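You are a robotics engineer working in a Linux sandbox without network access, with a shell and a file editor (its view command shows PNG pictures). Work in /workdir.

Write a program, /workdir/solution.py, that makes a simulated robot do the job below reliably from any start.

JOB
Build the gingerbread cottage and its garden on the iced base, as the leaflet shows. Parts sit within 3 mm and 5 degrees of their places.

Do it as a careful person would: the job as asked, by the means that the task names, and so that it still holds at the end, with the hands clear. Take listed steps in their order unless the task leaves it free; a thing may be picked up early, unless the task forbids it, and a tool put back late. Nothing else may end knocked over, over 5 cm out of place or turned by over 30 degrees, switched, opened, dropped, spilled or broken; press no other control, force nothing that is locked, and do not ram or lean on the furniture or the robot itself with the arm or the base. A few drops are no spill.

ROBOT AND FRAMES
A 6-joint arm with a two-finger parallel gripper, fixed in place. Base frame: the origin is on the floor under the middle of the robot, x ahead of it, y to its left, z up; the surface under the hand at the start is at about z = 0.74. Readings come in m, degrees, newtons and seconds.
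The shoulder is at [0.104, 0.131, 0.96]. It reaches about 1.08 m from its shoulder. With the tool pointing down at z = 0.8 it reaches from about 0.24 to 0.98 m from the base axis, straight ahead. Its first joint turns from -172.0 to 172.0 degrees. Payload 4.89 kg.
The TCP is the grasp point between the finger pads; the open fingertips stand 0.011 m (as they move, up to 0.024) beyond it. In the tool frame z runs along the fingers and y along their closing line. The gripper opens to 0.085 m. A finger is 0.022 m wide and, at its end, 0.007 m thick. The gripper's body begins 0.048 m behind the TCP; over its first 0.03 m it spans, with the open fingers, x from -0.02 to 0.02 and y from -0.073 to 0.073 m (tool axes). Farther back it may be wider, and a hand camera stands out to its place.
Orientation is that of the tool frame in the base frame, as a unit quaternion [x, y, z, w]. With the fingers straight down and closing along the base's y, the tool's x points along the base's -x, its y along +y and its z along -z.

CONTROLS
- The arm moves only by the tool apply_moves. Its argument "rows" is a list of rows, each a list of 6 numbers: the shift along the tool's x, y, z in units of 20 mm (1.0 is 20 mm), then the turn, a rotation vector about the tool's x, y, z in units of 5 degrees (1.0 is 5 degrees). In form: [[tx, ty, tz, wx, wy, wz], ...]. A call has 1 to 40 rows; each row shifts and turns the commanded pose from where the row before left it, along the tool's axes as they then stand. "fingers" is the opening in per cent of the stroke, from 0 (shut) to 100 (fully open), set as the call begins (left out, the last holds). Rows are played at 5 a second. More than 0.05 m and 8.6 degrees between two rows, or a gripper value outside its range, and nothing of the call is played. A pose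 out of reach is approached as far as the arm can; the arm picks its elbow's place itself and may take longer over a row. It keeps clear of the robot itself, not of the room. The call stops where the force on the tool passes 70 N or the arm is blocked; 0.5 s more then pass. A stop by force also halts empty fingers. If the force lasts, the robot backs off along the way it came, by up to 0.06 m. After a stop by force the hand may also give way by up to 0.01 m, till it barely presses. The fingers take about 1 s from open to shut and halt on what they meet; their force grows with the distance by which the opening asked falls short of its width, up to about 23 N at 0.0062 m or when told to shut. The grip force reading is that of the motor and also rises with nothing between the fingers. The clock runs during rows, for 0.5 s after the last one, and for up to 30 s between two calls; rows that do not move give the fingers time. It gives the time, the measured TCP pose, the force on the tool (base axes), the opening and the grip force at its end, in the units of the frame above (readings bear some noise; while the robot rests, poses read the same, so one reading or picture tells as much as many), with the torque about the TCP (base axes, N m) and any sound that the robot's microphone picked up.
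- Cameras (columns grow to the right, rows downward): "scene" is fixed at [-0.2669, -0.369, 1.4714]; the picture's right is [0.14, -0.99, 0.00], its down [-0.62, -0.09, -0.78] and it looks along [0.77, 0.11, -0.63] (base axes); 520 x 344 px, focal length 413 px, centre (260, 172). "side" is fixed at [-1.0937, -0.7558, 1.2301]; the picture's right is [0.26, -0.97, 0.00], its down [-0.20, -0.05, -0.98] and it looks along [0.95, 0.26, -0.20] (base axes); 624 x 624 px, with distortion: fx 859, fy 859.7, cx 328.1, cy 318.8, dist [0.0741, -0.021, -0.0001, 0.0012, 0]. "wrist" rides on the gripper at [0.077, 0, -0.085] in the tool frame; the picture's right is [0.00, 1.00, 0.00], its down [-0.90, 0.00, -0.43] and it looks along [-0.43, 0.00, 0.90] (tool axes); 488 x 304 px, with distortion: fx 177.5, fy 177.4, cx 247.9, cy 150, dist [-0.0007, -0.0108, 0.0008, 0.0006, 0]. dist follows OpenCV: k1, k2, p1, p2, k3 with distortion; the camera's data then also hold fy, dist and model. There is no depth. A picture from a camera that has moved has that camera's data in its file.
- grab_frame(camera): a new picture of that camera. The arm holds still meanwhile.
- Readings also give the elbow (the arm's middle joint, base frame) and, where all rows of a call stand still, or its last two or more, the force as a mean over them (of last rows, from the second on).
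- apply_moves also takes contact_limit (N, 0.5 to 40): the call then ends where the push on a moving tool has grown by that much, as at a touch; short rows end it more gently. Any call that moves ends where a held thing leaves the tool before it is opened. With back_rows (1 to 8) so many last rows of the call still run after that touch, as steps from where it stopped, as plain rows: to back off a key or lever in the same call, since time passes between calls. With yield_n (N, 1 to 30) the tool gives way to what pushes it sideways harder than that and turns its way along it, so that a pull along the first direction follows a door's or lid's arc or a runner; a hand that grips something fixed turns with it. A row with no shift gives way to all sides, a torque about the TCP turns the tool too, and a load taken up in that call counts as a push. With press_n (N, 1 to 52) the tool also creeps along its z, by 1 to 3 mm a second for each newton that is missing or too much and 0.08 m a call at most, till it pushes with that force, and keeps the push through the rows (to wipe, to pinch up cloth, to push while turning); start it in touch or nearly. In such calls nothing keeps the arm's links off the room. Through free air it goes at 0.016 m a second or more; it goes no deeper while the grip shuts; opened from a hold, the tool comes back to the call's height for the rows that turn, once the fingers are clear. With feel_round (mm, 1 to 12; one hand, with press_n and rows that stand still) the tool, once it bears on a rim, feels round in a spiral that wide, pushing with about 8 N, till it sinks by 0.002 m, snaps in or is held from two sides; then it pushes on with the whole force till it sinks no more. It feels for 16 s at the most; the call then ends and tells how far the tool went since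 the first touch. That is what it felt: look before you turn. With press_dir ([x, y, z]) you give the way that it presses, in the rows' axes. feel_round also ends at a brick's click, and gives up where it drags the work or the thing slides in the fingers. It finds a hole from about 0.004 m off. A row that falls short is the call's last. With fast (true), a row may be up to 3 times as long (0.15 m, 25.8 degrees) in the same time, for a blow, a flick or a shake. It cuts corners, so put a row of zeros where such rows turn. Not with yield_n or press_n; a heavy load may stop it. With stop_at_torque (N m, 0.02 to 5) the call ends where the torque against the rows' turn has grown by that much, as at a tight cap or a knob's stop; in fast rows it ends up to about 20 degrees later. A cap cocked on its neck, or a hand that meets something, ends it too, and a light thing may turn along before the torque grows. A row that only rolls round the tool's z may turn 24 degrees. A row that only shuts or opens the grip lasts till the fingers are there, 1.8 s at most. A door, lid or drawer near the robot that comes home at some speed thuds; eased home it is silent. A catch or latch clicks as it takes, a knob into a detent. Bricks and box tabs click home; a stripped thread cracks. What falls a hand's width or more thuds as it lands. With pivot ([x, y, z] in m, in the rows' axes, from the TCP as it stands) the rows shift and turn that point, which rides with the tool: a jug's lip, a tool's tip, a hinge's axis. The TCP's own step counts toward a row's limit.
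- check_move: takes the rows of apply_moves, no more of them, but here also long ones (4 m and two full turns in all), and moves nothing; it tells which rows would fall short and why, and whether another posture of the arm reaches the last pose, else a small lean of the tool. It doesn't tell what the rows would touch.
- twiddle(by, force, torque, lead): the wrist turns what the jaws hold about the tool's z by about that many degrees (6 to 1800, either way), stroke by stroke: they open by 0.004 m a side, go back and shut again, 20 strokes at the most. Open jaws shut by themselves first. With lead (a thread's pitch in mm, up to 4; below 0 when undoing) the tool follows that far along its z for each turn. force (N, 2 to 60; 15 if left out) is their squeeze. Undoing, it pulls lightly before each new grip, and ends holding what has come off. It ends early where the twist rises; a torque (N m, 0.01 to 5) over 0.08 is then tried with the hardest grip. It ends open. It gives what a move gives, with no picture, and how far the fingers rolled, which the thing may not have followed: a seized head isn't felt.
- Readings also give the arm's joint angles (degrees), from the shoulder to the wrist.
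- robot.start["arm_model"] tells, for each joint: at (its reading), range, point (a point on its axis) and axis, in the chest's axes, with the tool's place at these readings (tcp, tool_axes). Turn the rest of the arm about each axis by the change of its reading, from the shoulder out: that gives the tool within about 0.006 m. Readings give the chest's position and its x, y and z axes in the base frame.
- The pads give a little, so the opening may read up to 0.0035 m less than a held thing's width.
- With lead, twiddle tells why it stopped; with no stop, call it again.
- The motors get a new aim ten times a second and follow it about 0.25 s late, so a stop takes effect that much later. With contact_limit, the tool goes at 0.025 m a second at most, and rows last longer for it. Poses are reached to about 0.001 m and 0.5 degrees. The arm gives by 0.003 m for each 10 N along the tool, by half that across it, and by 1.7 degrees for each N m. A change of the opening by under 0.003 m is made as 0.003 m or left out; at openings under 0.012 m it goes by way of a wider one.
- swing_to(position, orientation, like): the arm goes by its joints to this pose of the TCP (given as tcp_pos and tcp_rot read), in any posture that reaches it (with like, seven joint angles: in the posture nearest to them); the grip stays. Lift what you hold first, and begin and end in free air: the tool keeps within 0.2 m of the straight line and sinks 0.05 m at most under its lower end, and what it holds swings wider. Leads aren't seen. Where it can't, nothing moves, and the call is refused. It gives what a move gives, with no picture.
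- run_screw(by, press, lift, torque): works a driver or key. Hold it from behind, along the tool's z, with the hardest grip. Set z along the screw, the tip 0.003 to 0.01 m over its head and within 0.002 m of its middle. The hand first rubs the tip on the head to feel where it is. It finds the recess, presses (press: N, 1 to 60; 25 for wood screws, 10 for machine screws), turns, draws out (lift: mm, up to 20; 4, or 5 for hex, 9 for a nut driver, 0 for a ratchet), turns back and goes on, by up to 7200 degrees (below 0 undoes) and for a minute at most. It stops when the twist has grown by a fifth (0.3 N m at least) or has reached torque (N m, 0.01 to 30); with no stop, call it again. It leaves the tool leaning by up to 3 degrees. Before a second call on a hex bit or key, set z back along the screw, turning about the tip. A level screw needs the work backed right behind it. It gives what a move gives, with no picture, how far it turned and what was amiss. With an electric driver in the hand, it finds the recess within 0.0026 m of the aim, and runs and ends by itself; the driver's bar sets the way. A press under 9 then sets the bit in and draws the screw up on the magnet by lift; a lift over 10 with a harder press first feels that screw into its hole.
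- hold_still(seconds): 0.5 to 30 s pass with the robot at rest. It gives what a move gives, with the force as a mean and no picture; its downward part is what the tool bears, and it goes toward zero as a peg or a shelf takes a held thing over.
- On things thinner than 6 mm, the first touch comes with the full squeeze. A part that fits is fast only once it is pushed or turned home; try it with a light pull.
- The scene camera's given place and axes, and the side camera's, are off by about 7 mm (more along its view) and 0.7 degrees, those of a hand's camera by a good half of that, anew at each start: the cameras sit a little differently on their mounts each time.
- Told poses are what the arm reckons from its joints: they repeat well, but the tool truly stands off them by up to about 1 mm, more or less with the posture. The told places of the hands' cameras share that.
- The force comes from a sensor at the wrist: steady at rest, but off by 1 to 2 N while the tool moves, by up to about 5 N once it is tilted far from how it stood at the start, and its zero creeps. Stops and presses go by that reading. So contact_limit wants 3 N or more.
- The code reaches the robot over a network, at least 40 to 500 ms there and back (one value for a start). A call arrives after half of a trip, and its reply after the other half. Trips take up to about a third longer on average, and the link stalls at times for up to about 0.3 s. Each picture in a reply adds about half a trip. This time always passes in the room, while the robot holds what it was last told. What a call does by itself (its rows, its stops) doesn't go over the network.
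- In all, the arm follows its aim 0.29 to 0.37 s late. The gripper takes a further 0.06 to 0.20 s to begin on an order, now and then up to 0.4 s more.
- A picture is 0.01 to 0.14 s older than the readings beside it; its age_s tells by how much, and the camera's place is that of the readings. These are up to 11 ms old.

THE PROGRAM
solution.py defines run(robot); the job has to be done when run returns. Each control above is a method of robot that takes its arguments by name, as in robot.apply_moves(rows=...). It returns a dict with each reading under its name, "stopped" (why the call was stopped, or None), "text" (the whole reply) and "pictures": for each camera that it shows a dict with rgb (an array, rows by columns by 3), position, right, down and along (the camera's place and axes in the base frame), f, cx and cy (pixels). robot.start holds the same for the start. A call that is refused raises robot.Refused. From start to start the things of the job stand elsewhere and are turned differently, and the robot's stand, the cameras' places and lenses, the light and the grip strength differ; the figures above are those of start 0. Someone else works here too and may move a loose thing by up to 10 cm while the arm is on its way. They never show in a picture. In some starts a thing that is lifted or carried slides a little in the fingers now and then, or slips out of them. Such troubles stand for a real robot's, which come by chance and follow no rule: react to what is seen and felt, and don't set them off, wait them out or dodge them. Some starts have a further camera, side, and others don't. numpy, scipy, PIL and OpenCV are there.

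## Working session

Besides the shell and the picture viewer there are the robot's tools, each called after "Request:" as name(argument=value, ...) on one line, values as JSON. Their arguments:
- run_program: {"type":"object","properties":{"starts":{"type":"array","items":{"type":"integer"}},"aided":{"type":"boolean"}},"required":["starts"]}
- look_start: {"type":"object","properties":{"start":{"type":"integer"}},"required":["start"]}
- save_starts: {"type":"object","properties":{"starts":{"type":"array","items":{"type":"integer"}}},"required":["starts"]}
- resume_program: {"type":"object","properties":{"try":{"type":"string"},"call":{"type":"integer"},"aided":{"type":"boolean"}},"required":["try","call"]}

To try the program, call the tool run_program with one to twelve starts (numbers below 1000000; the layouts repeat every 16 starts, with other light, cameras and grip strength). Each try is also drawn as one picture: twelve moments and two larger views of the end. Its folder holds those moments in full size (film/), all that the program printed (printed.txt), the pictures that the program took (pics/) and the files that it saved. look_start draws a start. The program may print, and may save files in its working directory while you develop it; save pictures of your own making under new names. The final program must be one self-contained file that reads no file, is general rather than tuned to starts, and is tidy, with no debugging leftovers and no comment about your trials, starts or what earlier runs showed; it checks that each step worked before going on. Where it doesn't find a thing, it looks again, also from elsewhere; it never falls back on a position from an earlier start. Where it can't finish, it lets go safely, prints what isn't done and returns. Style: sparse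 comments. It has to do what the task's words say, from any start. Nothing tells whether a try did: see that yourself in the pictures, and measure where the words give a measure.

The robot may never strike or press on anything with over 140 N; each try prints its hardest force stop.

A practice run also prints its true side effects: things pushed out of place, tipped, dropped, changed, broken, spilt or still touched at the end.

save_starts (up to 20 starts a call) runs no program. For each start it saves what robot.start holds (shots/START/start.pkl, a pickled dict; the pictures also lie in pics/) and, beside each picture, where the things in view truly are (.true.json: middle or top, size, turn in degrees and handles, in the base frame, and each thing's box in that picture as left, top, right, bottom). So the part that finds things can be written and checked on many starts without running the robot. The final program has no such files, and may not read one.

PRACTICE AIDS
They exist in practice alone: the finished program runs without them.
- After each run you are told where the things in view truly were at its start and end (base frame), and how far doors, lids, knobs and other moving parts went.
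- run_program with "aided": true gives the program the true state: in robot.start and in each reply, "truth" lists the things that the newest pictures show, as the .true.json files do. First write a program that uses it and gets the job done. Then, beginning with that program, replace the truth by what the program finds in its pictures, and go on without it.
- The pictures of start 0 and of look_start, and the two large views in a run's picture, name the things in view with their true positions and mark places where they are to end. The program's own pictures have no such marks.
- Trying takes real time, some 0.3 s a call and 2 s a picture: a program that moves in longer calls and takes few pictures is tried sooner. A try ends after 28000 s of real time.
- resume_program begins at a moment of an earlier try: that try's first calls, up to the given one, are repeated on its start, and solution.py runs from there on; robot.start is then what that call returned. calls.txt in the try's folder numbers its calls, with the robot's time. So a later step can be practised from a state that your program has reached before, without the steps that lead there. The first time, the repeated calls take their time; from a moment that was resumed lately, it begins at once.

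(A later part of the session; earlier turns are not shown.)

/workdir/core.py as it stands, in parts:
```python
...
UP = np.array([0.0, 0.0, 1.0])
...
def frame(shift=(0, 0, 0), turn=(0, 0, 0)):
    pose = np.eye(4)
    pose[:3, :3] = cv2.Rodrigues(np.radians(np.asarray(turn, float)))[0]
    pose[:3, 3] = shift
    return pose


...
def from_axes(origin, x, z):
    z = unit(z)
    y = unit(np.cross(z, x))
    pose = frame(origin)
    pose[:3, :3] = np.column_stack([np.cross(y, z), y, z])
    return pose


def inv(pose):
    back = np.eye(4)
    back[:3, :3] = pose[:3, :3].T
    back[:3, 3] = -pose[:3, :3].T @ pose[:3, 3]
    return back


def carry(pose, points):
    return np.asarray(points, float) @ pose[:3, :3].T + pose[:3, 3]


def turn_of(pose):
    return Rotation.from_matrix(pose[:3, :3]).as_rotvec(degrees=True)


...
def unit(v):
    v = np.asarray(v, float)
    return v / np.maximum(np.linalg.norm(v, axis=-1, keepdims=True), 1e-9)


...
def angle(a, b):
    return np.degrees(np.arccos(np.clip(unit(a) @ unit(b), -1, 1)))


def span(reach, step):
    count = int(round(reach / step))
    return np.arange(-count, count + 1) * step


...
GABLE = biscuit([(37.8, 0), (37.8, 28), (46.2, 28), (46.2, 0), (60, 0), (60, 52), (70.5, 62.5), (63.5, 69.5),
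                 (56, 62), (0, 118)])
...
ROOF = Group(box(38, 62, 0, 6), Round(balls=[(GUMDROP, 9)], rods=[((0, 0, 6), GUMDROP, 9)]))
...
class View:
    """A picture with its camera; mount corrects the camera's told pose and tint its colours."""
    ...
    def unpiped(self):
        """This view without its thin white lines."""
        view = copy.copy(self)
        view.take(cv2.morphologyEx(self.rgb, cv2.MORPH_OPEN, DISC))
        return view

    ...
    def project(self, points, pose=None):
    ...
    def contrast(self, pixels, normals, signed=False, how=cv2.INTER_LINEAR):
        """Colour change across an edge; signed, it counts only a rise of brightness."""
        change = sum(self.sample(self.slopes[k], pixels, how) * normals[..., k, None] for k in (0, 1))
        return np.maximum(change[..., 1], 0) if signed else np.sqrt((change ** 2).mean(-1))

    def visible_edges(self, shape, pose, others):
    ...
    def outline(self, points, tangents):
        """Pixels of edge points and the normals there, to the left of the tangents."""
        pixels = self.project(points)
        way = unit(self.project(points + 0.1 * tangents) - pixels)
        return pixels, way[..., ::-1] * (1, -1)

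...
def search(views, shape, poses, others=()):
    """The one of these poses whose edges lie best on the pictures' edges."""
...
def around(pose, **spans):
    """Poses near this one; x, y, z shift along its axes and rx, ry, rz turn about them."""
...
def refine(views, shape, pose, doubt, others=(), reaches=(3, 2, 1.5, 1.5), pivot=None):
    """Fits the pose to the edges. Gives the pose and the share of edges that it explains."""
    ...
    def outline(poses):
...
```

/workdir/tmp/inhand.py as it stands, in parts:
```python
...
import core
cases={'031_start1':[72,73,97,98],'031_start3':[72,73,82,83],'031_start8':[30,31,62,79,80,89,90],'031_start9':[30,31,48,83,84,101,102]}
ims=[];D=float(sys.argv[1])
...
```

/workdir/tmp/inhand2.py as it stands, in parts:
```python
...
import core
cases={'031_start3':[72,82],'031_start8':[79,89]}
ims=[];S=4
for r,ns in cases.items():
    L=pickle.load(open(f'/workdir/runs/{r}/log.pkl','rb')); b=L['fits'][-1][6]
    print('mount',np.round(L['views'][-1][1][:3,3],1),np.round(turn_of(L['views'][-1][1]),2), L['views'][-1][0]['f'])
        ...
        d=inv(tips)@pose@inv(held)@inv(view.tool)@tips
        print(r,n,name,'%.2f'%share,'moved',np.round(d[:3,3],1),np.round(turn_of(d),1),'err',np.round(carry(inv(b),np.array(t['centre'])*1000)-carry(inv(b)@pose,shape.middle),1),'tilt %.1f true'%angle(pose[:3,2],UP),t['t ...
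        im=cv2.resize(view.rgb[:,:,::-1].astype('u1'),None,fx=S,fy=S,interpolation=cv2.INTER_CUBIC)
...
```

View /workdir/tmp/a.png

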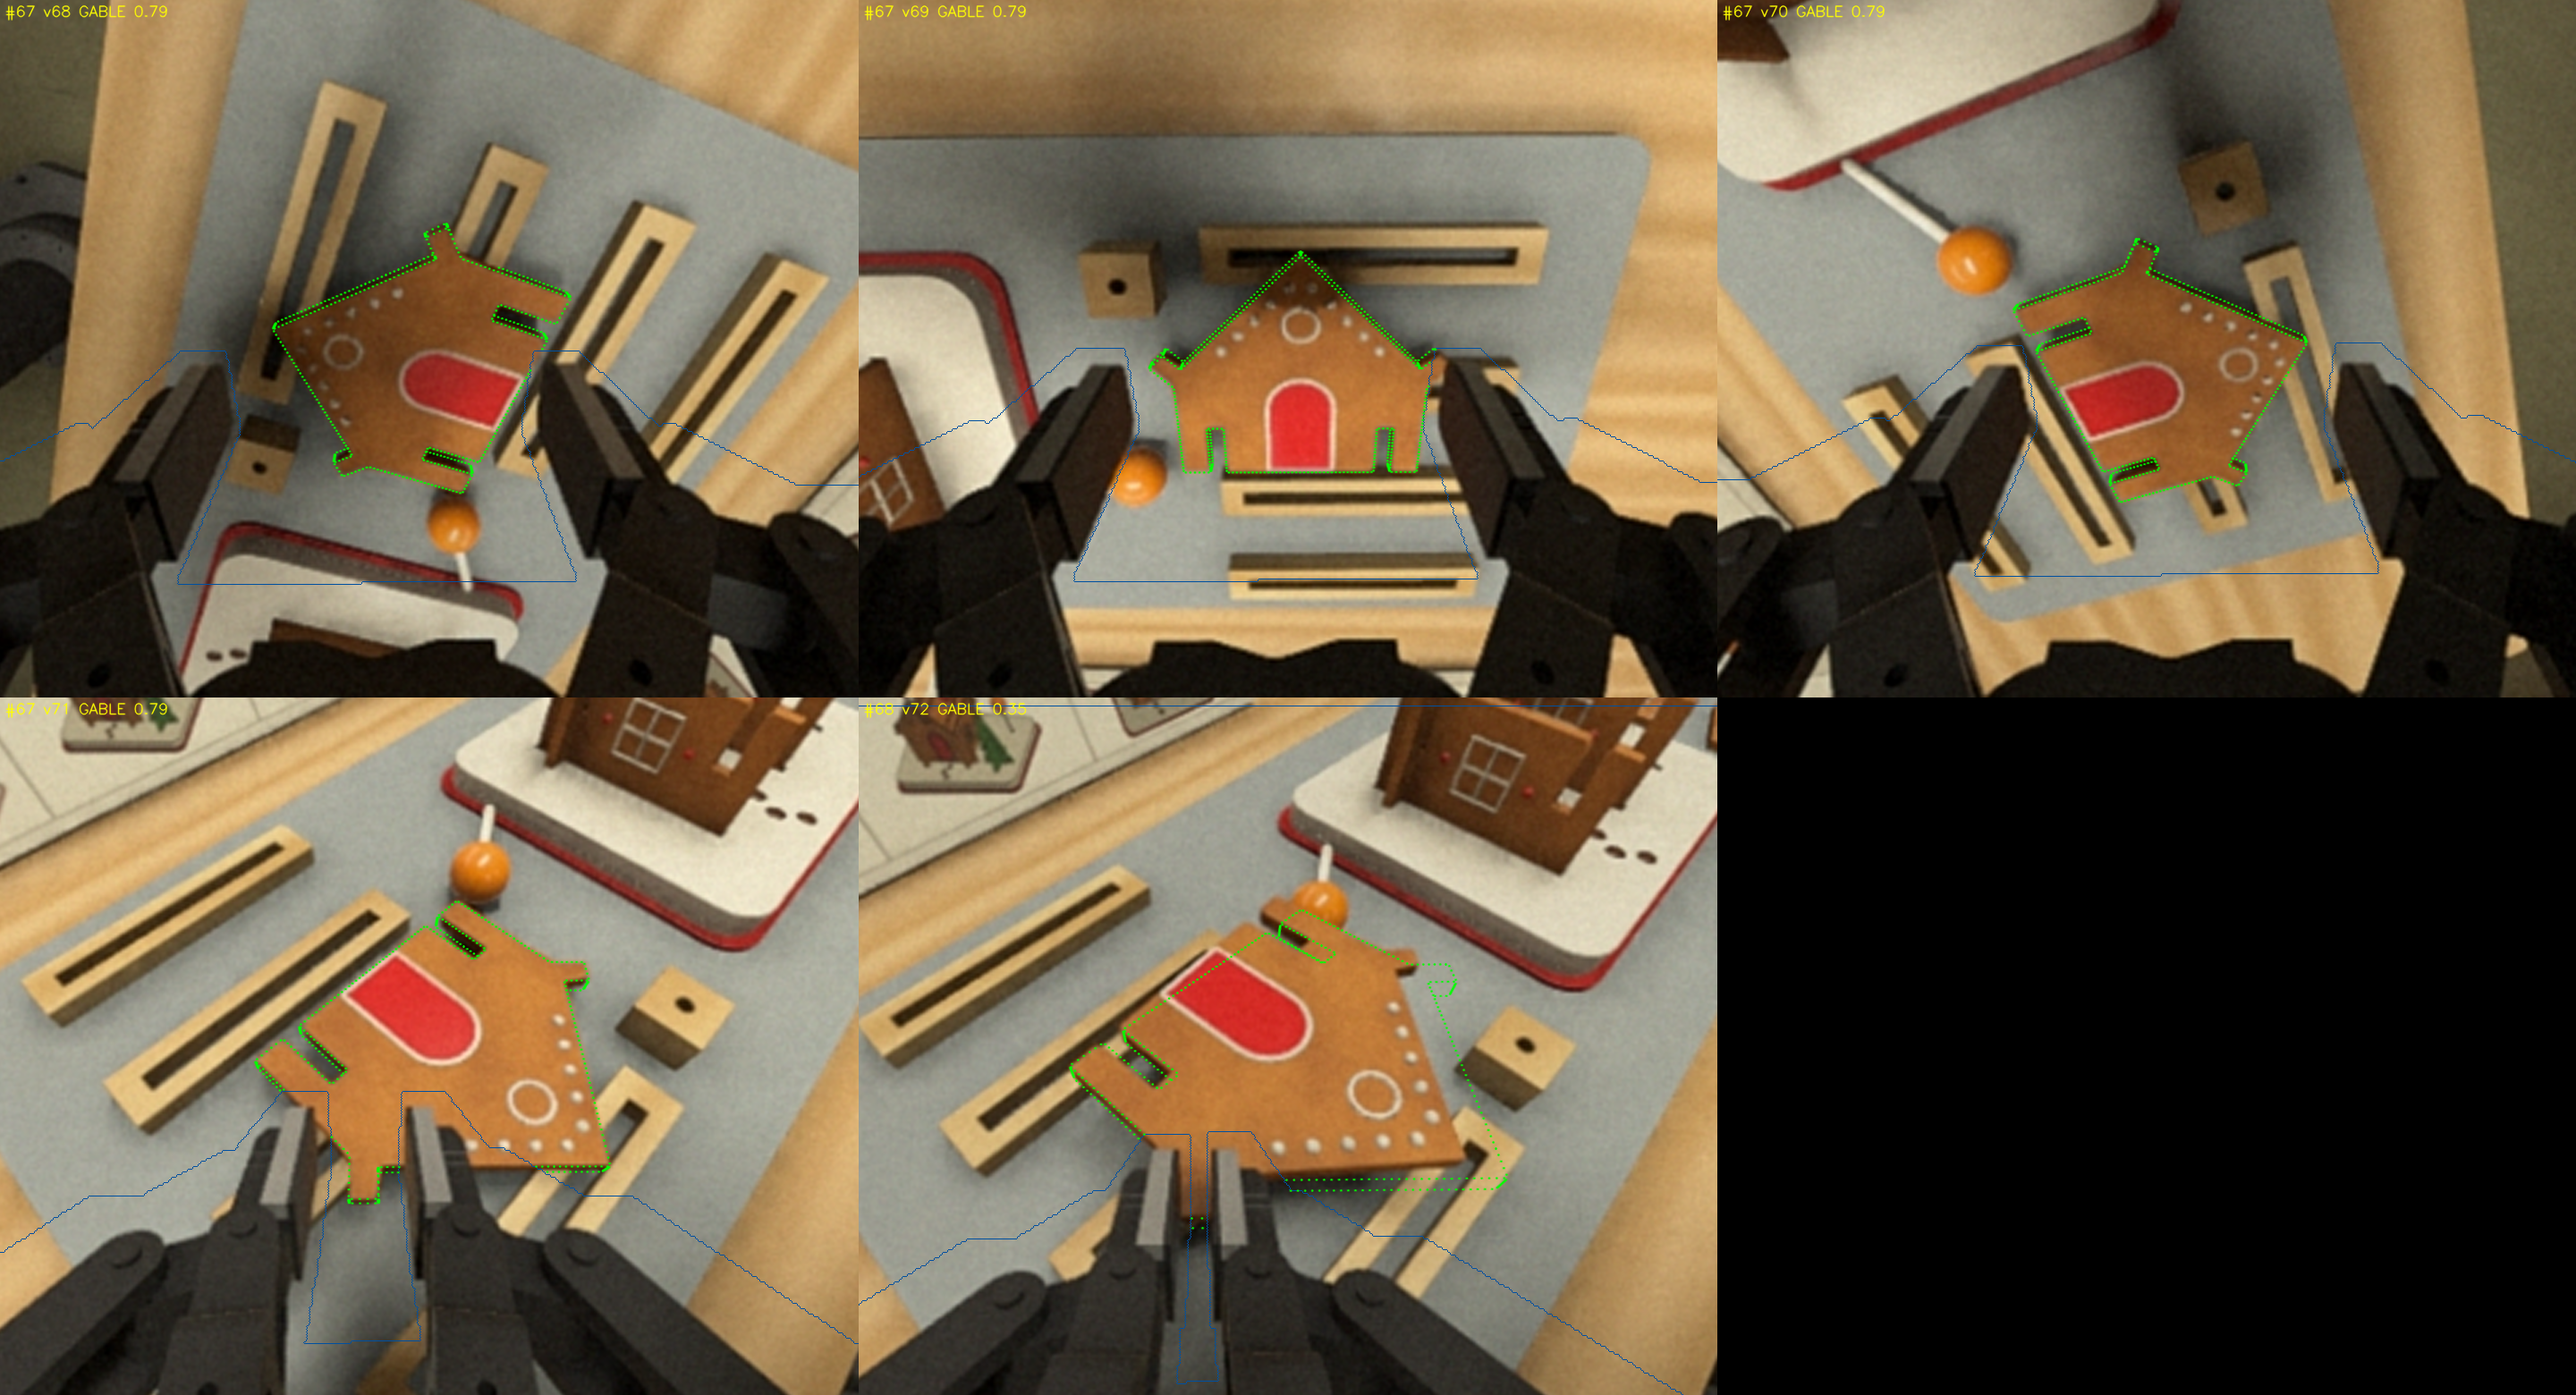

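```bash
cd /workdir && python3 - <<'EOF'
import pickle,numpy as np,sys
sys.path.insert(0,'/workdir')
from core import *
L=pickle.load(open('/workdir/runs/031_start3/log.pkl','rb'))
f=L['fits'][67]; b=f[6]
for n in (68,69,70,71):
    v=View(*L['views'][n])
    p,s=refine([v],GABLE,f[3],(30,)*6,reaches=(3,3,2,2,1.5,1.5))
    print(n,s,np.round(carry(inv(v.pose)@p,GABLE.middle)-carry(inv(v.pose)@f[3],GABLE.middle),1),np.round(carry(inv(v.pose)@p,GABLE.middle)), np.round(turn_of(inv(f[3])@p),1))
    print('   ',[t for t in L['truth'][n] if 'door' in t['name']])
v=View(*L['views'][72]); held=L['held'][72][1]
tips=v.tool@frame((0,0,20)); pose=v.tool@held
for spans in (dict(x=(6,3),z=(6,3),rx=(15,3),ry=(12,3),rz=(15,3)), dict(x=(4,1),z=(4,1),rx=(3,1.5),ry=(3,1.5),rz=(3,1.5))):
    pose=search([v],GABLE,around(tips,**spans)@inv(tips)@pose)
p,s=refine([v],GABLE,pose,(30,)*6,reaches=(4,4,3,3,2,2,1.5,1.5))
print(s,np.round(carry(p,GABLE.middle),1),np.round(turn_of(inv(b)@p),1),'prior',np.round(carry(v.tool@held,GABLE.middle),1),'lying',np.round(carry(f[3],GABLE.middle),1))
print([t for t in L['truth'][72] if 'door' in t['name']])
for k in [(-63.5,3.5,69.5),(-56,3.5,62)]: print(np.round(carry(inv(v.tool)@p,k),1),np.round(carry(held,k),1))
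i=[k for k,c in enumerate(L['calls']) if abs(c['gripper_width']-0.0088)<0.0003][:4]
for k in range(i[0]-4,i[0]+3): c=L['calls'][k]; print(c['clock'],c['tcp_pos'],c['gripper_width'],[ (t['centre'],t['tilt'],t['yaw']) for t in c.get('truth',[]) if 'door' in t['name']])
EOF
```

```text
68 0.7694013303769401 [0.1 0.1 0.3] [ -0.  38. 225.] [ 0.4  0.3 -0.2]
    [{'name': 'door gable', 'centre': [0.72, -0.058, 0.765], 'size': [0.141, 0.007, 0.118], 'yaw': -135.0, 'tilt': 90, 'foot_top_z': [0.762, 0.769]}]
69 0.8008948545861297 [ 0.2 -0.1 -0.8] [  1.  41. 226.] [-0.7 -0.1 -0.2]
    [{'name': 'door gable', 'centre': [0.72, -0.058, 0.765], 'size': [0.141, 0.007, 0.118], 'yaw': -135.0, 'tilt': 90, 'foot_top_z': [0.762, 0.769]}]
70 0.8197802197802198 [0.3 0.1 0.8] [ -4.  44. 228.] [ 0.3 -0.1  0.1]
    [{'name': 'door gable', 'centre': [0.72, -0.058, 0.765], 'size': [0.141, 0.007, 0.118], 'yaw': -135.0, 'tilt': 90, 'foot_top_z': [0.762, 0.769]}]
71 0.7584415584415585 [ 0.1 -0.4  0.2] [ 39.   4. 186.] [0.6 0.3 0.2]
    [{'name': 'door gable', 'centre': [0.72, -0.058, 0.765], 'size': [0.141, 0.007, 0.118], 'yaw': -135.0, 'tilt': 90, 'foot_top_z': [0.762, 0.769]}]
0.6954177897574124 [725.3 -65.2 783.8] [92.   4.6  2.3] prior [721.9 -57.7 793.8] lying [721.9 -57.9 764.6]
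[{'name': 'door gable', 'centre': [0.728, -0.061, 0.792], 'size': [0.141, 0.007, 0.118], 'yaw': -132.0, 'tilt': 88, 'foot_top_z': [0.784, 0.8]}]
[-14.8   6.1  27.5] [-10.1   5.1  18.4]
[-8.6  5.2 36.1] [-4.   5.1 27.1]
467.8 [0.7638, 0.004, 0.8184] 0.0236 [([0.72, -0.058, 0.765], 90, -135.0)]
470.0 [0.7644, 0.0037, 0.8133] 0.0236 [([0.72, -0.058, 0.765], 90, -135.0)]
473.3 [0.7643, 0.0038, 0.785] 0.0236 [([0.72, -0.058, 0.765], 90, -135.0)]
474.6 [0.7646, 0.0036, 0.7868] 0.0236 [([0.72, -0.058, 0.765], 90, -135.0)]
476.3 [0.7646, 0.0036, 0.787] 0.0088 [([0.727, -0.061, 0.765], 90, -133.0)]
478.2 [0.7645, 0.0038, 0.8164] 0.0088 [([0.728, -0.061, 0.792], 88, -132.0)]
488.1 [0.7524, -0.2918, 0.8474] 0.0088 [([0.76, -0.216, 0.824], 7, 100.0)]
```

```bash
cd /workdir && ls runs/031_start8 && cat > tmp/inhand3.py <<'EOF'
import sys,pickle,time; sys.path.insert(0,'/workdir')
from core import *
import core
cases={'031_start1':[72,73,97,98],'031_start3':[72,73,82,83],'031_start8':[30,62,79,80,89,90],'031_start9':[101,102]}
ims=[];S=3
for r,ns in cases.items():
    L=pickle.load(open(f'/workdir/runs/{r}/log.pkl','rb')); b=L['fits'][-1][6]
    for n in ns:
        view=View(*L['views'][n]); name,held,sh=L['held'][n]; shape=getattr(core,sh)
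        ts=[t for t in L['truth'][n] if name.split()[-1] in t['name']]
        t=min(ts,key=lambda t:np.linalg.norm(np.array(t['centre'])*1000-view.tool[:3,3]))
        tips=view.tool@frame((0,0,20)); pose=view.tool@held
        for spans in (dict(x=(6,3),z=(6,3),rx=(15,3),ry=(21,3),rz=(9,3)), dict(x=(4,1),z=(4,1),rx=(3,1.5),ry=(3,1.5),rz=(3,1.5))):
            pose=search([view],shape,around(tips,**spans)@inv(tips)@pose)
        pose,share=refine([view],shape,pose,(3,3,3,4,3,3),reaches=(4,3,2,1.5))
        c=np.array(t['centre'])*1000-b[:3,:3]@(1.3,-0.3,0.6)
        mid=frame(shape.middle)
        def P(v): return pose@mid@frame(v[:3],v[3:6])@np.array([[1+v[6],0,v[8],0],[0,1,0,0],[v[8],0,1+v[7],0],[0,0,0,1]])@inv(mid)
        v=np.zeros(9)
        for reach in (3,2,2,1.5,1.5):
            Q=P(v); rims=view.visible_edges(shape,pose,())
            pix,nor=view.outline(carry(Q,rims[:,:3]),rims[:,3:]@Q[:3,:3].T)
            off=span(reach,0.25); prof=view.contrast(pix[:,None]+off[:,None]*nor[:,None],nor[:,None])*np.exp(-(off/reach)**2/2)
            found=pix+off[prof.argmax(1)][:,None]*nor; w=np.clip(prof.max(1)/10,0,1)
            def res(v):
                Q=P(v)
                return np.r_[((view.project(carry(Q,rims[:,:3]))-found)*nor).sum(1)*w, [((carry(Q,shape.middle)-c)@unit(c-view.eye))*0.3]*30]
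            o=least_squares(res,v,loss='cauchy',f_scale=0.5,x_scale=[1]*6+[.01]*3); v=o.x
        Q=pose@mid@frame(v[:3],v[3:6])@inv(mid)
        print(r,n,name,'open %.1f'%L['views'][n][3],'%.2f -> %.2f'%(share,np.mean(abs(o.fun[:-30])<0.8)),'sx sz shear',np.round(v[6:],3),'err',np.round(c-carry(Q,shape.middle),1),'tilt %.1f'%angle(Q[:3,2],UP),t['tilt'],'closing',np.round(inv(held)[:3,1],2))
EOF
python3 tmp/inhand3.py
```

```text
calls.txt
film
film.png
log.pkl
pics
printed.txt
solution.py
031_start1 72 door gable open 9.6 0.89 -> 0.95 sx sz shear [-0.025 -0.029 -0.016] err [ 0.7  0.1 -0.1] tilt 92.5 92 closing [ 0.7  -0.01  0.71]
031_start1 73 door gable open 9.6 0.79 -> 0.98 sx sz shear [-0.002 -0.023 -0.032] err [2.4 0.7 0.6] tilt 13.3 13 closing [ 0.7  -0.03  0.71]
031_start1 97 door gable open 9.3 0.76 -> 0.97 sx sz shear [ 0.    -0.029  0.034] err [2.6 1.7 1.1] tilt 71.3 72 closing [ 0.71 -0.   -0.71]
031_start1 98 door gable open 9.3 0.75 -> 0.91 sx sz shear [ 0.002 -0.016  0.042] err [ 0.3 -0.4  2.1] tilt 5.5 3 closing [ 0.68 -0.03 -0.73]
031_start3 72 door gable open 8.8 0.71 -> 0.93 sx sz shear [-0.02  -0.047 -0.033] err [ 0.9  0.9 -0.7] tilt 88.4 88 closing [ 0.71 -0.    0.71]
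031_start3 73 door gable open 8.8 0.67 -> 0.84 sx sz shear [-0.021 -0.051 -0.035] err [ 0.2 -0.7 -1.1] tilt 6.9 7 closing [ 0.71 -0.    0.71]
031_start3 82 door gable open 9.2 0.69 -> 0.88 sx sz shear [-0.044 -0.048  0.029] err [1.4 0.3 0.1] tilt 80.7 80 closing [ 0.71 -0.   -0.71]
031_start3 83 door gable open 9.2 0.63 -> 0.87 sx sz shear [-0.005 -0.047  0.048] err [ 0.6 -0.2 -1. ] tilt 4.4 6 closing [ 0.71 -0.   -0.71]
031_start8 30 right wall open 13.6 0.73 -> 0.93 sx sz shear [-0.019 -0.002  0.005] err [0.1 0.3 0.1] tilt 89.5 90 closing [1. 0. 0.]
031_start8 62 door gable open 9.7 0.82 -> 0.96 sx sz shear [-0.004 -0.007 -0.002] err [ 0.6  0.1 -0.1] tilt 80.0 80 closing [0.71 0.   0.71]
031_start8 79 door gable open 9.2 0.62 -> 0.84 sx sz shear [-0.018 -0.034 -0.031] err [-1.5  0.8 -0.4] tilt 105.7 106 closing [0.71 0.   0.7 ]
031_start8 80 door gable open 9.2 0.71 -> 0.87 sx sz shear [-0.014 -0.043 -0.032] err [2.  0.3 2. ] tilt 7.0 7 closing [0.71 0.   0.7 ]
031_start8 89 door gable open 9.2 0.75 -> 0.94 sx sz shear [-0.019 -0.043 -0.033] err [ 0.5  1.3 -0.3] tilt 82.1 83 closing [0.7  0.   0.71]
031_start8 90 door gable open 9.2 0.66 -> 0.86 sx sz shear [-0.001 -0.032 -0.04 ] err [1.3 0.1 1.5] tilt 6.0 6 closing [ 0.69 -0.01  0.72]
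031_start9 101 window gable open 9.5 0.69 -> 0.95 sx sz shear [-0.023 -0.012  0.004] err [ 1.  -1.1  0.1] tilt 103.0 107 closing [ 0.71  0.01 -0.71]
031_start9 102 window gable open 9.5 0.71 -> 0.97 sx sz shear [-0.033 -0.053  0.003] err [0.5 1.  0.3] tilt 89.6 90 closing [ 0.71  0.01 -0.71]
```

```bash
cd /workdir && for r in runs/030_* runs/029_*; do echo $r $(grep grasped $r/printed.txt | awk '{print $3"/"$5}'); done; python3 - <<'EOF'
import pickle,numpy as np
L=pickle.load(open('/workdir/runs/031_start3/log.pkl','rb'))
last=None
for c in L['calls'][:140]:
    s='%.1f/%.1f'%(c['gripper_width']*1000,c['gripper_force'])
    w=round(c['gripper_width']*1000)
    if w!=last: print(c['clock'],s,end=' | ')
    last=w
EOF
grep -n fingers runs/031_start3/calls.txt | head -30 | cut -c1-150
```

```text
runs/030_start0 6.8/20.3 6.8/20.3 6.5/19.4 6.5/19.8 18.1/9.1 18.4/11.3 12.0/9.7 7.2/2.8 7.2/2.4 28.3/8.1 27.9/9.0 27.6/8.2
runs/030_start1 6.7/30.7 6.7/8.4 6.4/30.6 6.7/8.4 18.3/10.9 18.3/10.0 11.9/7.4 7.2/2.1 7.2/3.6 28.4/8.5
runs/030_start4 6.8/12.2 6.8/36.8 5.6/36.8 5.6/36.6 18.0/14.8 18.0/12.7 12.1/9.5 6.8/3.6 7.2/4.2 28.4/11.3 27.5/6.9
runs/030_start7 6.9/20.1 6.9/18.9 6.3/19.1 6.3/19.7 18.3/11.0 18.9/10.5 12.0/8.6 6.9/1.8 6.9/2.6 28.5/8.3
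runs/029_start0 6.8/19.8 6.8/19.7 6.5/20.1 6.5/19.7 18.4/9.8
runs/029_start1 6.7/9.7 6.7/30.6 6.7/8.1 6.4/30.1 18.3/9.8 18.3/9.5
runs/029_start2 6.7/9.3 6.7/25.1 6.4/26.9 6.4/26.3
runs/029_start4 6.8/11.5 6.8/36.8 5.6/37.1 5.6/36.1 18.0/15.5 18.4/12.9
runs/029_start5 6.5/38.0
runs/029_start6 6.6/6.8 6.6/17.2 6.6/5.3
0.0 85.2/0.1 | 31.8 78.4/0.1 | 88.2 23.6/0.1 | 96.5 6.8/11.2 | 101.2 11.2/0.1 | 102.8 4.4/0.2 | 104.3 21.2/0.0 | 111.5 78.4/0.0 | 139.9 23.6/0.1 | 151.4 6.8/12.2 | 179.6 21.2/0.0 | 190.7 24.0/0.1 | 199.6 6.8/37.2 | 201.6 6.4/36.9 | 205.9 10.8/0.1 | 207.4 4.0/0.1 | 209.2 22.0/0.0 | 216.5 78.0/0.0 | 239.3 23.6/0.0 | 248.3 6.8/37.8 | 256.5 6.4/37.6 | 264.6 6.8/37.5 | 271.1 22.0/0.0 | 289.7 6.0/36.2 | 295.6 10.8/0.1 | 297.1 4.0/0.1 | 298.8 22.0/0.1 | 306.5 78.8/0.1 | 329.8 23.6/0.1 | 338.3 6.4/11.5 | 366.4 22.0/0.0 | 385.5 6.0/36.4 | 389.9 3.6/0.1 | 391.6 21.6/0.0 | 
```

```bash
cd /workdir && cat > tmp/scale.py <<'EOF'
import sys,pickle,time; sys.path.insert(0,'/workdir')
from core import *
import core
for r,fs in {'031_start3':[67,78,82],'031_start8':[56,88,99,110],'031_start1':[51,80,85]}.items():
    L=pickle.load(open(f'/workdir/runs/{r}/log.pkl','rb'))
    for k in fs:
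        f=L['fits'][k]; views=[View(*L['views'][n]) for n in f[0]]; shape=getattr(core,f[1]); pose=f[3]
        mid=frame(shape.middle)
        def P(v): return pose@mid@frame(v[:3],v[3:6])@np.array([[1+v[6],0,v[8],0],[0,1+v[9],0,0],[v[8],0,1+v[7],0],[0,0,0,1]])@inv(mid)
        v=np.zeros(10)
        for reach in (3,2,1.5):
            Q=P(v); M=[]
            for view in views:
                rims=view.visible_edges(shape,pose,())
                pix,nor=view.outline(carry(Q,rims[:,:3]),rims[:,3:]@Q[:3,:3].T)
                off=span(reach,0.25); prof=view.contrast(pix[:,None]+off[:,None]*nor[:,None],nor[:,None])*np.exp(-(off/reach)**2/2)
                M.append((view,rims,pix+off[prof.argmax(1)][:,None]*nor,nor,np.clip(prof.max(1)/10,0,1)))
            res=lambda v: np.concatenate([((view.project(carry(P(v),rims[:,:3]))-found)*nor).sum(1)*w for view,rims,found,nor,w in M])
            v=least_squares(res,v,loss='cauchy',f_scale=0.5,x_scale=[1]*6+[.01]*4).x
        print(r,k,f[1],'sx sz shear sy',np.round(v[6:],3))
EOF
python3 tmp/scale.py
```

```text
031_start3 67 GABLE sx sz shear sy [-3.000e-03  1.000e-03  1.000e-03 -1.001e+00]
031_start3 78 GABLE sx sz shear sy [ 0.001 -0.009 -0.    -0.275]
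031_start3 82 GABLE sx sz shear sy [-0.005 -0.015 -0.    -0.077]
031_start8 56 GABLE sx sz shear sy [ 0.009 -0.006 -0.001 -0.861]
031_start8 88 GABLE sx sz shear sy [ 0.001 -0.008 -0.    -0.178]
031_start8 99 GABLE sx sz shear sy [-3.000e-03 -8.000e-03 -1.000e-03 -1.013e+00]
031_start8 110 GABLE sx sz shear sy [ 0.005 -0.01   0.003 -0.982]
031_start1 51 GABLE sx sz shear sy [-0.002 -0.008  0.002 -0.388]
031_start1 80 GABLE sx sz shear sy [-0.001 -0.004  0.003 -0.184]
031_start1 85 GABLE sx sz shear sy [-0.006 -0.014  0.001 -0.073]
```

```bash
cd /workdir && ls shots tmp; grep -n -B3 -A25 '== fetch lollipop' runs/031_start10/printed.txt | cut -c1-170 | head -50; grep -n -A22 'right roof: the fingers met' runs/031_start10/printed.txt | cut -c1-170 | head -5;  grep -n -B12 'right roof: the fingers met' runs/031_start10/printed.txt | cut -c1-170; grep -n -B14 'right roof: the fingers met' runs/031_start1/printed.txt | cut -c1-170
```

```text
shots:
0
1
10
11
12
13
14
15
2
3
4
5
6
7
8
9

tmp:
a.png
all_scene.png
all_wrist.png
armov.py
b.png
cal0.py
cal1.py
cal7.pkl
calls.py
cov1.py
drop.py
ev.py
exp1.py
exp10.py
exp2.py
exp3.py
exp4.py
exp5.py
exp6.py
exp7.py
exp8.py
exp9.py
fits.py
fore.py
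fore2.py
geo.py
imp.py
inhand.pkl
inhand.py
inhand2.pkl
inhand2.py
inhand3.py
inhand_data.py
key.sh
lay.py
leaf.py
lg.py
lol.py
masks.py
mont.py
o1.txt
o2.txt
pipe1.py
plant.py
rect.py
roof1.py
scale.py
src_029
src_old
st1.py
st2.py
st3.py
st4.py
strip.py
t1.py
t_check.py
tip.py
tr.py
track1.py
track2.py
zoom.py
338-== confirm lollipop t=1072 cpu 73 call 455
339-  fit#115 BALL v[127, 128] 0.84 by [-0.2, -0.2, -0.4] [0.0, 0.0, 0.0] at [-375.5, -173.4, 5.1] [0.0, 0.0, 135.0]
340-  fit#116 LOLLIPOP v[127, 128] 0.73 by [-0.0, 0.1, -0.1] [-1.2, 0.1, 0.0] at [-375.5, -173.4, 5.1] [92.1, 51.3, -91.9]
341:== fetch lollipop t=1084 cpu 74 call 459
342-  grip Grip w 28.5 [-12.0, 3.0, 9.9] [-7.7, 136.7, -20.2] tilt 48
343-  fit#117 BALL v[129] 0.85 by [-0.3, 0.8, -0.0] [0.0, 0.0, 0.0] at [-374.7, -173.8, 5.5] [92.1, 51.3, -91.9]
344-  feel left 0.00 [0.4 0.1 0.4]  [0.9 1.1 1.7] w 42.8 g 0.0
345-  grasped w 27.7 g 11.4 held [-2.5, -0.2, 15.5] [7.8, -136.8, 20.0]
346-== put lollipop t=1102 cpu 75 call 466
347-  !! t=1108.9 ['heard: thud, thud']
348-DROPPED lollipop at [-323. -135.  217.]
349-  !! t=1110.8 ['heard: thud, thud']
350-lollipop: dev drop
351-  feel left 0.00 [ 1.4  0.  -0. ]  [1.6 0.3 1.2] w 42.8 g 0.0
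352-== confirm left roof t=1115 cpu 75 call 471
353-  fit#118 ROOF v[130] 0.66 by [-0.6, -0.3, 0.1] [-0.1, -0.0, 1.4] at [-59.2, 5.3, 106.9] [-68.8, -0.1, 166.3]
354-== confirm right roof t=1124 cpu 76 call 473
355-  fit#119 ROOF v[131] 0.99 by [0.0, 0.1, -0.1] [0.1, 0.1, 0.0] at [-1.9, 4.1, 107.8] [0.1, 45.1, -0.0]
356-== confirm candy stick t=1128 cpu 76 call 475
357-  fit#120 STICK v[132] 0.89 by [-0.2, -0.5, -0.2] [0.0, 0.0, 0.3] at [-30.8, 3.8, 141.4] [0.1, -0.1, 0.1]
358-== hunt lollipop t=1134 cpu 76 call 477
359-  landed off 1.87 mm 0.31 deg
360-  fit#121 BALL v[155, 156] 0.44 by [-0.2, 0.1, 0.1] [0.0, 0.0, 0.0] at [-11.7, 14.6, 146.2] [0.0, 0.0, 135.0]
361-  fit#122 BALL v[158, 159] 0.39 by [0.2, 0.1, -0.3] [0.0, 0.0, 0.0] at [-15.4, 9.2, 166.3] [0.0, 0.0, 135.0]
362-  fit#123 BALL v[166, 167] 0.41 by [0.1, 0.1, 0.0] [0.0, 0.0, 0.0] at [6.0, 16.0, 176.4] [0.0, 0.0, 135.0]
363-lollipop: it was not found
364-  feel left 0.00 [ 0.3 -0.3 -0.2]  [0.4 1.7 0.5] w 78.8 g 0.0
365-  feel left 0.00 [-0.1 -0.4 -0.1]  [0.4 1.4 1.3] w 78.8 g 0.0
366-== confirm left roof t=1290 cpu 78 call 558
200:right roof: the fingers met something
201-  feel left 0.00 [ 0.1  0.2 -0.5]  [0.5 0.1 0.8] w 39.2 g 0.1
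202-  feel left 0.00 [0.1 0.  0.5]  [ 0.3 -0.9  1.2] w 39.2 g 0.1
203-== confirm left roof t=662 cpu 53 call 282
204-  fit#71 ROOF v[84] 0.71 by [0.8, 0.1, 0.1] [-0.1, -0.1, -0.2] at [-58.1, 4.9, 108.1] [-68.7, -0.2, 166.2]
188-  fit#67 BASE_TOP v[79] 0.98 by [-0.0, -0.2, -0.0] [0.0, 0.0, -0.0] at [-0.0, -0.2, -0.0] [0.0, 0.0, -0.0]
189-  feel left 4.07 [ 0.6  0.3 -4.1] stop [1.9 2.  0.8] w 18.4 g 14.1
190-  feel left 1.24 [ 1.2 -0.2 -1.1] stop [1.7 0.9 1.4] w 18.0 g 14.4
191-== confirm left roof t=627 cpu 49 call 269
192-  fit#68 ROOF v[80] 0.73 by [0.9, -0.0, 0.1] [-0.1, -0.1, -0.2] at [-58.2, 5.0, 108.0] [-68.7, -0.2, 166.2]
193-== confirm right roof t=633 cpu 49 call 271
194-== confirm right roof t=633 cpu 49 call 271
195-  fit#69 ROOF v[81, 82] 0.97 by [-0.8, -0.0, -3.0] [-0.3, 6.7, 0.7] at [240.0, 10.8, -3.2] [5.0, 5.5, -89.8]
196-== fetch right roof t=642 cpu 53 call 275
197-  grip Grip w 18 [0.0, 0.0, 32.0] [-180.0, 0.0, 0.0] tilt 7
198-  fit#70 ROOF v[83] 0.46 by [-1.0, -0.1, -0.2] [0.0, -0.3, 0.0] at [240.0, 11.8, -3.3] [4.8, 5.2, -89.7]
199-  feel left 3.18 [ 0.3  0.3 -3.2] stop [ 1.2 -0.5  1.8] w 39.2 g 0.1
200:right roof: the fingers met something
281-  !! t=806.9 ['heard: thud']
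282-DROPPED candy stick at [ 48.   5. 165.]
283-candy stick: dev drop
284-  feel left 0.00 [ 0.1  0.1 -0. ]  [-0.3 -1.3 -0.8] w 26.1 g 0.1
285-== confirm left roof t=812 cpu 78 call 421
286-  fit#110 ROOF v[136] 0.87 by [0.3, 0.3, 0.0] [-0.0, -0.0, 0.0] at [-57.7, 4.7, 108.4] [68.8, 0.1, -166.3]
287-== confirm right roof t=814 cpu 78 call 423
288-  fit#111 ROOF v[137] 0.47 by [-0.2, -0.6, 0.0] [0.0, -0.0, 0.2] at [-1.3, 4.4, 107.3] [0.1, 45.0, 0.2]
289-== confirm right roof t=819 cpu 78 call 425
290-  fit#112 ROOF v[138, 139] 0.77 by [0.6, -0.4, 0.3] [0.3, 1.0, 0.7] at [-2.5, 4.5, 104.4] [-54.1, 0.2, -171.6]
291-== fetch right roof t=827 cpu 82 call 429
292-  grip Grip w 18 [0.0, 0.0, 32.0] [-180.0, 0.0, 0.0] tilt 35
293-  fit#113 ROOF v[140] 0.44 by [0.8, 0.3, 0.1] [0.0, 0.1, 0.0] at [-3.1, 4.2, 105.0] [-54.0, 0.2, -171.7]
294-  feel left 2.87 [ 0.  -0.1 -2.9] stop [-1.4 -2.   1. ] w 39.1 g 0.1
295:right roof: the fingers met something
```

```bash
cd /workdir && cat > tmp/roof2.py <<'EOF'
import sys,pickle,glob,time; sys.path.insert(0,'/workdir')
from core import *
for r in sorted(glob.glob('/workdir/runs/03[01]_*')):
    L=pickle.load(open(r+'/log.pkl','rb'))
    for k,f in enumerate(L['fits']):
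        if f[1]!='ROOF' or len(f[0])!=2: continue
        b=f[6]; views=[View(*L['views'][n]).unpiped() for n in f[0]]
        ts=[t for n in f[0] for t in L['truth'][n] or [] if 'roof' in t['name']]
        if not ts: continue
        t=min(ts,key=lambda t:np.linalg.norm(np.array(t['centre'])*1000-f[3][:3,3]))
        def show(p,s): return '%.2f z%5.1f t%4.1f'%(s,(carry(p,(0,0,13))-np.array(t['centre'])*1000)[2]+0.6,angle(p[:3,2],UP))
        p2,s2=refine(views,ROOF,f[2],(3,)*6,reaches=(1.5,1.5,1.5))
        flat=from_axes((*f[2][:2,3],b[2,3]),f[2][:3,0],UP)
        flat=search(views,ROOF,around(flat,x=(4,1),y=(4,1),rz=(3,1.5)))
        p3,s3=refine(views,ROOF,flat,(3,3,0.1,0.1,0.1,3),reaches=(2,1.5,1.5))
        print(r[-11:],k,'true tilt %2d z %5.1f'%(t['tilt'],t['centre'][2]*1000-763),'| search',show(f[2],0),'| was',show(f[3],f[4]),'| short',show(p2,s2),'| flat',show(p3,s3))
EOF
python3 tmp/roof2.py
```

```text
/030_start0 7 true tilt  0 z   0.0 | search 0.00 z -0.5 t 0.0 | was 0.94 z  0.7 t 1.2 | short 0.88 z  0.7 t 0.9 | flat 0.93 z  0.4 t 0.0
/030_start0 8 true tilt  0 z   0.0 | search 0.00 z  1.9 t 0.0 | was 0.94 z  0.9 t 1.3 | short 0.88 z  1.0 t 0.9 | flat 0.87 z  0.4 t 0.0
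/030_start0 31 true tilt  0 z   0.0 | search 0.00 z  3.3 t 4.0 | was 0.93 z  7.2 t 5.9 | short 0.92 z  7.2 t 5.9 | flat 0.94 z  0.4 t 0.0
/030_start0 35 true tilt  0 z   0.0 | search 0.00 z  0.9 t 0.0 | was 0.97 z -1.7 t 5.5 | short 0.98 z -0.1 t 2.8 | flat 0.81 z  0.4 t 0.0
/030_start1 7 true tilt  0 z   0.0 | search 0.00 z  0.4 t 0.0 | was 0.89 z  0.7 t 0.7 | short 0.88 z  0.7 t 0.8 | flat 0.78 z  0.2 t 0.0
/030_start1 8 true tilt  0 z   0.0 | search 0.00 z -2.5 t 4.0 | was 0.88 z -1.0 t 4.5 | short 0.90 z  0.8 t 1.0 | flat 0.91 z  0.2 t 0.0
/030_start1 31 true tilt  0 z   0.0 | search 0.00 z  1.3 t 0.0 | was 0.83 z  1.0 t 0.5 | short 0.83 z  1.0 t 0.5 | flat 0.84 z  0.2 t 0.0
/030_start1 35 true tilt  0 z   0.0 | search 0.00 z  0.9 t 0.0 | was 0.92 z -1.1 t 4.5 | short 0.91 z -1.0 t 4.4 | flat 0.87 z  0.2 t 0.0
/030_start4 7 true tilt  0 z   0.0 | search 0.00 z -0.5 t 0.0 | was 0.90 z  0.3 t 1.6 | short 0.84 z  0.5 t 1.2 | flat 0.91 z  0.0 t 0.0
/030_start4 8 true tilt  0 z   0.0 | search 0.00 z -0.1 t 0.0 | was 0.86 z  0.5 t 0.8 | short 0.85 z  0.5 t 0.8 | flat 0.86 z  0.0 t 0.0
/030_start4 31 true tilt  0 z   0.0 | search 0.00 z -0.8 t 0.0 | was 0.78 z  0.3 t 1.1 | short 0.78 z  0.3 t 1.1 | flat 0.81 z  0.1 t 0.0
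/030_start4 35 true tilt  0 z   0.0 | search 0.00 z  1.0 t 0.0 | was 0.86 z  0.5 t 1.5 | short 0.83 z  0.6 t 1.0 | flat 0.75 z  0.1 t 0.0
/030_start7 7 true tilt  0 z   0.0 | search 0.00 z -1.0 t 0.0 | was 0.95 z  0.7 t 0.2 | short 0.92 z  0.7 t 0.8 | flat 0.85 z -0.2 t 0.0
/030_start7 8 true tilt  0 z   0.0 | search 0.00 z  0.9 t 0.0 | was 0.91 z  0.7 t 0.4 | short 0.93 z  0.7 t 1.0 | flat 0.91 z -0.1 t 0.0
/030_start7 31 true tilt  0 z   0.0 | search 0.00 z -0.6 t 0.0 | was 0.95 z -2.6 t 6.0 | short 0.92 z  0.9 t 0.8 | flat 0.85 z -0.1 t 0.0
/030_start7 35 true tilt  0 z   0.0 | search 0.00 z  0.9 t 0.0 | was 0.97 z -2.6 t 6.0 | short 0.93 z  0.6 t 0.9 | flat 0.81 z -0.1 t 0.0
/031_start1 7 true tilt  0 z   0.0 | search 0.00 z -0.1 t 0.0 | was 0.90 z  0.9 t 0.4 | short 0.91 z  0.8 t 0.4 | flat 0.80 z  0.1 t 0.0
/031_start1 8 true tilt  0 z   0.0 | search 0.00 z -2.7 t 4.0 | was 0.85 z -1.2 t 4.6 | short 0.83 z  0.7 t 0.9 | flat 0.86 z  0.1 t 0.0
/031_start1 95 true tilt  0 z   0.0 | search 0.00 z  0.8 t 5.7 | was 0.86 z  1.2 t 1.4 | short 0.85 z  1.3 t 1.4 | flat 0.81 z  0.1 t 0.0
/031_start1 97 true tilt  1 z  20.0 | search 0.00 z  1.4 t 0.0 | was 0.87 z  0.5 t 1.4 | short 0.86 z  0.4 t 1.1 | flat 0.51 z-20.0 t 0.0
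/031_start1 101 true tilt  0 z   0.0 | search 0.00 z  2.7 t 0.0 | was 0.91 z -0.8 t 4.1 | short 0.83 z  1.0 t 0.9 | flat 0.85 z  0.1 t 0.0
/031_start1 104 true tilt  0 z   0.0 | search 0.00 z  0.6 t 0.0 | was 0.95 z  0.7 t 0.3 | short 0.97 z  0.9 t 0.4 | flat 0.95 z  0.1 t 0.0
/031_start1 112 true tilt 44 z 104.0 | search 0.00 z -2.7 t36.0 | was 0.77 z -1.9 t35.0 | short 0.80 z -1.7 t35.2 | flat 0.27 z-104.0 t 0.0
/031_start1 115 true tilt 45 z 104.0 | search 0.00 z -0.1 t40.0 | was 0.78 z -1.1 t40.0 | short 0.72 z -0.4 t40.7 | flat 0.26 z-104.0 t 0.0
031_start10 7 true tilt  0 z   0.0 | search 0.00 z  0.0 t 0.0 | was 0.87 z  0.0 t 1.0 | short 0.86 z  0.0 t 1.0 | flat 0.89 z -0.5 t 0.0
031_start10 8 true tilt  0 z   0.0 | search 0.00 z -1.7 t 0.0 | was 0.81 z -0.2 t 1.3 | short 0.84 z -0.0 t 0.9 | flat 0.81 z -0.5 t 0.0
031_start10 63 true tilt  0 z   0.0 | search 0.00 z -0.4 t 0.0 | was 0.80 z -0.0 t 1.6 | short 0.77 z  0.1 t 1.2 | flat 0.82 z -0.5 t 0.0
031_start10 65 true tilt  4 z   1.0 | search 0.00 z  1.0 t 4.0 | was 0.92 z  0.4 t 7.7 | short 0.91 z  0.4 t 7.7 | flat 0.54 z -1.5 t 0.0
031_start10 69 true tilt  0 z   0.0 | search 0.00 z -0.7 t 0.0 | was 0.97 z -3.8 t 6.7 | short 0.86 z  0.2 t 0.7 | flat 0.81 z -0.4 t 0.0
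031_start10 72 true tilt  0 z   0.0 | search 0.00 z  0.8 t 0.0 | was 0.98 z -2.8 t 5.3 | short 0.89 z  0.1 t 0.5 | flat 0.86 z -0.4 t 0.0
/031_start3 7 true tilt  0 z   0.0 | search 0.00 z  1.0 t 4.0 | was 0.96 z  0.7 t 0.5 | short 0.95 z  0.6 t 0.3 | flat 0.94 z -0.1 t 0.0
/031_start3 8 true tilt  0 z   0.0 | search 0.00 z -0.7 t 0.0 | was 0.86 z  0.1 t 1.4 | short 0.84 z  0.1 t 1.3 | flat 0.90 z -0.1 t 0.0
/031_start3 87 true tilt  0 z   0.0 | search 0.00 z -2.4 t 5.7 | was 0.70 z -0.8 t 1.8 | short 0.62 z -2.7 t 5.4 | flat 0.90 z -0.1 t 0.0
/031_start3 89 true tilt  0 z   0.0 | search 0.00 z  1.8 t 0.0 | was 0.95 z  0.8 t 0.4 | short 0.95 z  0.8 t 0.2 | flat 0.92 z -0.1 t 0.0
/031_start3 91 true tilt  0 z   0.0 | search 0.00 z -0.4 t 0.0 | was 0.92 z  0.7 t 0.4 | short 0.91 z  0.6 t 0.2 | flat 0.92 z -0.1 t 0.0
/031_start3 95 true tilt  0 z   0.0 | search 0.00 z -0.9 t 0.0 | was 0.94 z -0.6 t 2.6 | short 0.84 z  0.7 t 0.6 | flat 0.89 z -0.1 t 0.0
/031_start7 7 true tilt  0 z   0.0 | search 0.00 z  1.1 t 0.0 | was 0.91 z  0.8 t 0.9 | short 0.90 z  0.8 t 1.1 | flat 0.88 z -0.1 t 0.0
/031_start7 8 true tilt  0 z   0.0 | search 0.00 z  0.9 t 0.0 | was 0.88 z  0.9 t 0.8 | short 0.85 z  1.0 t 0.6 | flat 0.90 z -0.0 t 0.0
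/031_start8 7 true tilt  0 z   0.0 | search 0.00 z -0.2 t 0.0 | was 0.95 z  0.7 t 1.0 | short 0.91 z  0.8 t 0.2 | flat 0.93 z  0.1 t 0.0
/031_start8 8 true tilt  0 z   0.0 | search 0.00 z -0.2 t 0.0 | was 0.84 z  0.7 t 1.2 | short 0.89 z  0.7 t 0.3 | flat 0.86 z  0.1 t 0.0
/031_start9 7 true tilt  0 z   0.0 | search 0.00 z -0.2 t 0.0 | was 0.86 z  0.1 t 1.0 | short 0.89 z  0.1 t 0.8 | flat 0.87 z -0.3 t 0.0
/031_start9 8 true tilt  0 z   0.0 | search 0.00 z  1.2 t 0.0 | was 0.91 z  0.2 t 0.9 | short 0.90 z  0.2 t 0.9 | flat 0.93 z -0.2 t 0.0
```

```bash
cd /workdir && grep -n 'STICK' runs/031_start1/printed.txt | sed -n 1,12p | cut -c1-150; grep -A1 'FOUND candy' runs/031_start*/printed.txt | cut -c1-120; S=3 python3 tmp/fits.py 031:1 116 117
```

```text
274:  fit#108 STICK v[134] 0.90 by [0.3, 0.5, -0.2] [0.0, 0.0, 0.1] at [355.3, -38.5, 19.8] [0.0, 0.0, 0.1]
277:  fit#109 STICK v[134, 135] 0.84 by [-0.0, 0.0, 0.1] [0.2, 0.0, -0.1] at [355.3, -38.5, 19.9] [0.2, 0.0, 0.0]
304:  fit#116 STICK v[146, 147] 0.37 by [0.6, -0.1, 1.1] [-0.6, 0.0, 0.1] at [84.4, -35.8, 23.5] [-0.0, -1.1, 178.1]
305:  fit#117 STICK v[150, 151] 0.52 by [-0.6, 0.7, 0.4] [-0.7, -0.0, -0.6] at [86.0, 4.7, 14.7] [0.7, 0.1, 0.5]
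317:  fit#120 STICK v[154] 0.66 by [-0.1, -0.3, -0.0] [-0.0, -0.0, -0.1] at [85.9, 5.4, 14.7] [0.7, 0.1, 0.3]
327:  fit#123 STICK v[157] 0.60 by [0.1, 0.4, -0.0] [-0.0, 0.0, 0.1] at [86.0, 5.8, 14.7] [0.7, 0.1, 0.4]
337:  fit#126 STICK v[160] 0.60 by [0.1, -0.5, -0.1] [-0.1, -0.0, 0.0] at [86.1, 6.2, 14.6] [0.6, 0.1, 0.4]
347:  fit#129 STICK v[163] 0.61 by [0.1, -0.2, -0.0] [-0.0, -0.0, -0.0] at [86.2, 6.0, 14.6] [0.6, 0.1, 0.4]
357:  fit#132 STICK v[166] 0.60 by [0.2, -0.4, -0.0] [-0.0, -0.0, 0.2] at [86.3, 5.6, 14.6] [0.6, 0.1, 0.6]
367:  fit#135 STICK v[169] 0.68 by [0.1, 0.1, 0.0] [0.0, -0.0, -0.1] at [86.4, 5.6, 14.6] [0.6, 0.1, 0.5]
377:  fit#138 STICK v[172] 0.66 by [0.4, -0.2, -0.0] [-0.1, 0.0, 0.1] at [85.8, 6.4, 14.6] [0.5, 0.1, 0.6]
387:  fit#141 STICK v[175] 0.53 by [0.2, -0.2, 0.0] [0.0, -0.0, -0.3] at [86.0, 6.3, 14.6] [0.6, 0.1, 0.3]
runs/031_start1/printed.txt:FOUND candy stick [86.   4.7 14.7] tilt 1 normal 89
runs/031_start1/printed.txt-TRUE  striped candy stick [83.3  5.1 24.6] tilt 55
--
runs/031_start10/printed.txt:FOUND candy stick [355.1 -39.8  20.7] tilt 1 normal 89
runs/031_start10/printed.txt-TRUE  striped candy stick [355.  -39.9  21.1] tilt 21
--
runs/031_start3/printed.txt:FOUND candy stick [294.6 -30.1   6.2] tilt 0 normal 90
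runs/031_start3/printed.txt-TRUE  striped candy stick [295.7 -30.6   6.8] tilt 10
```

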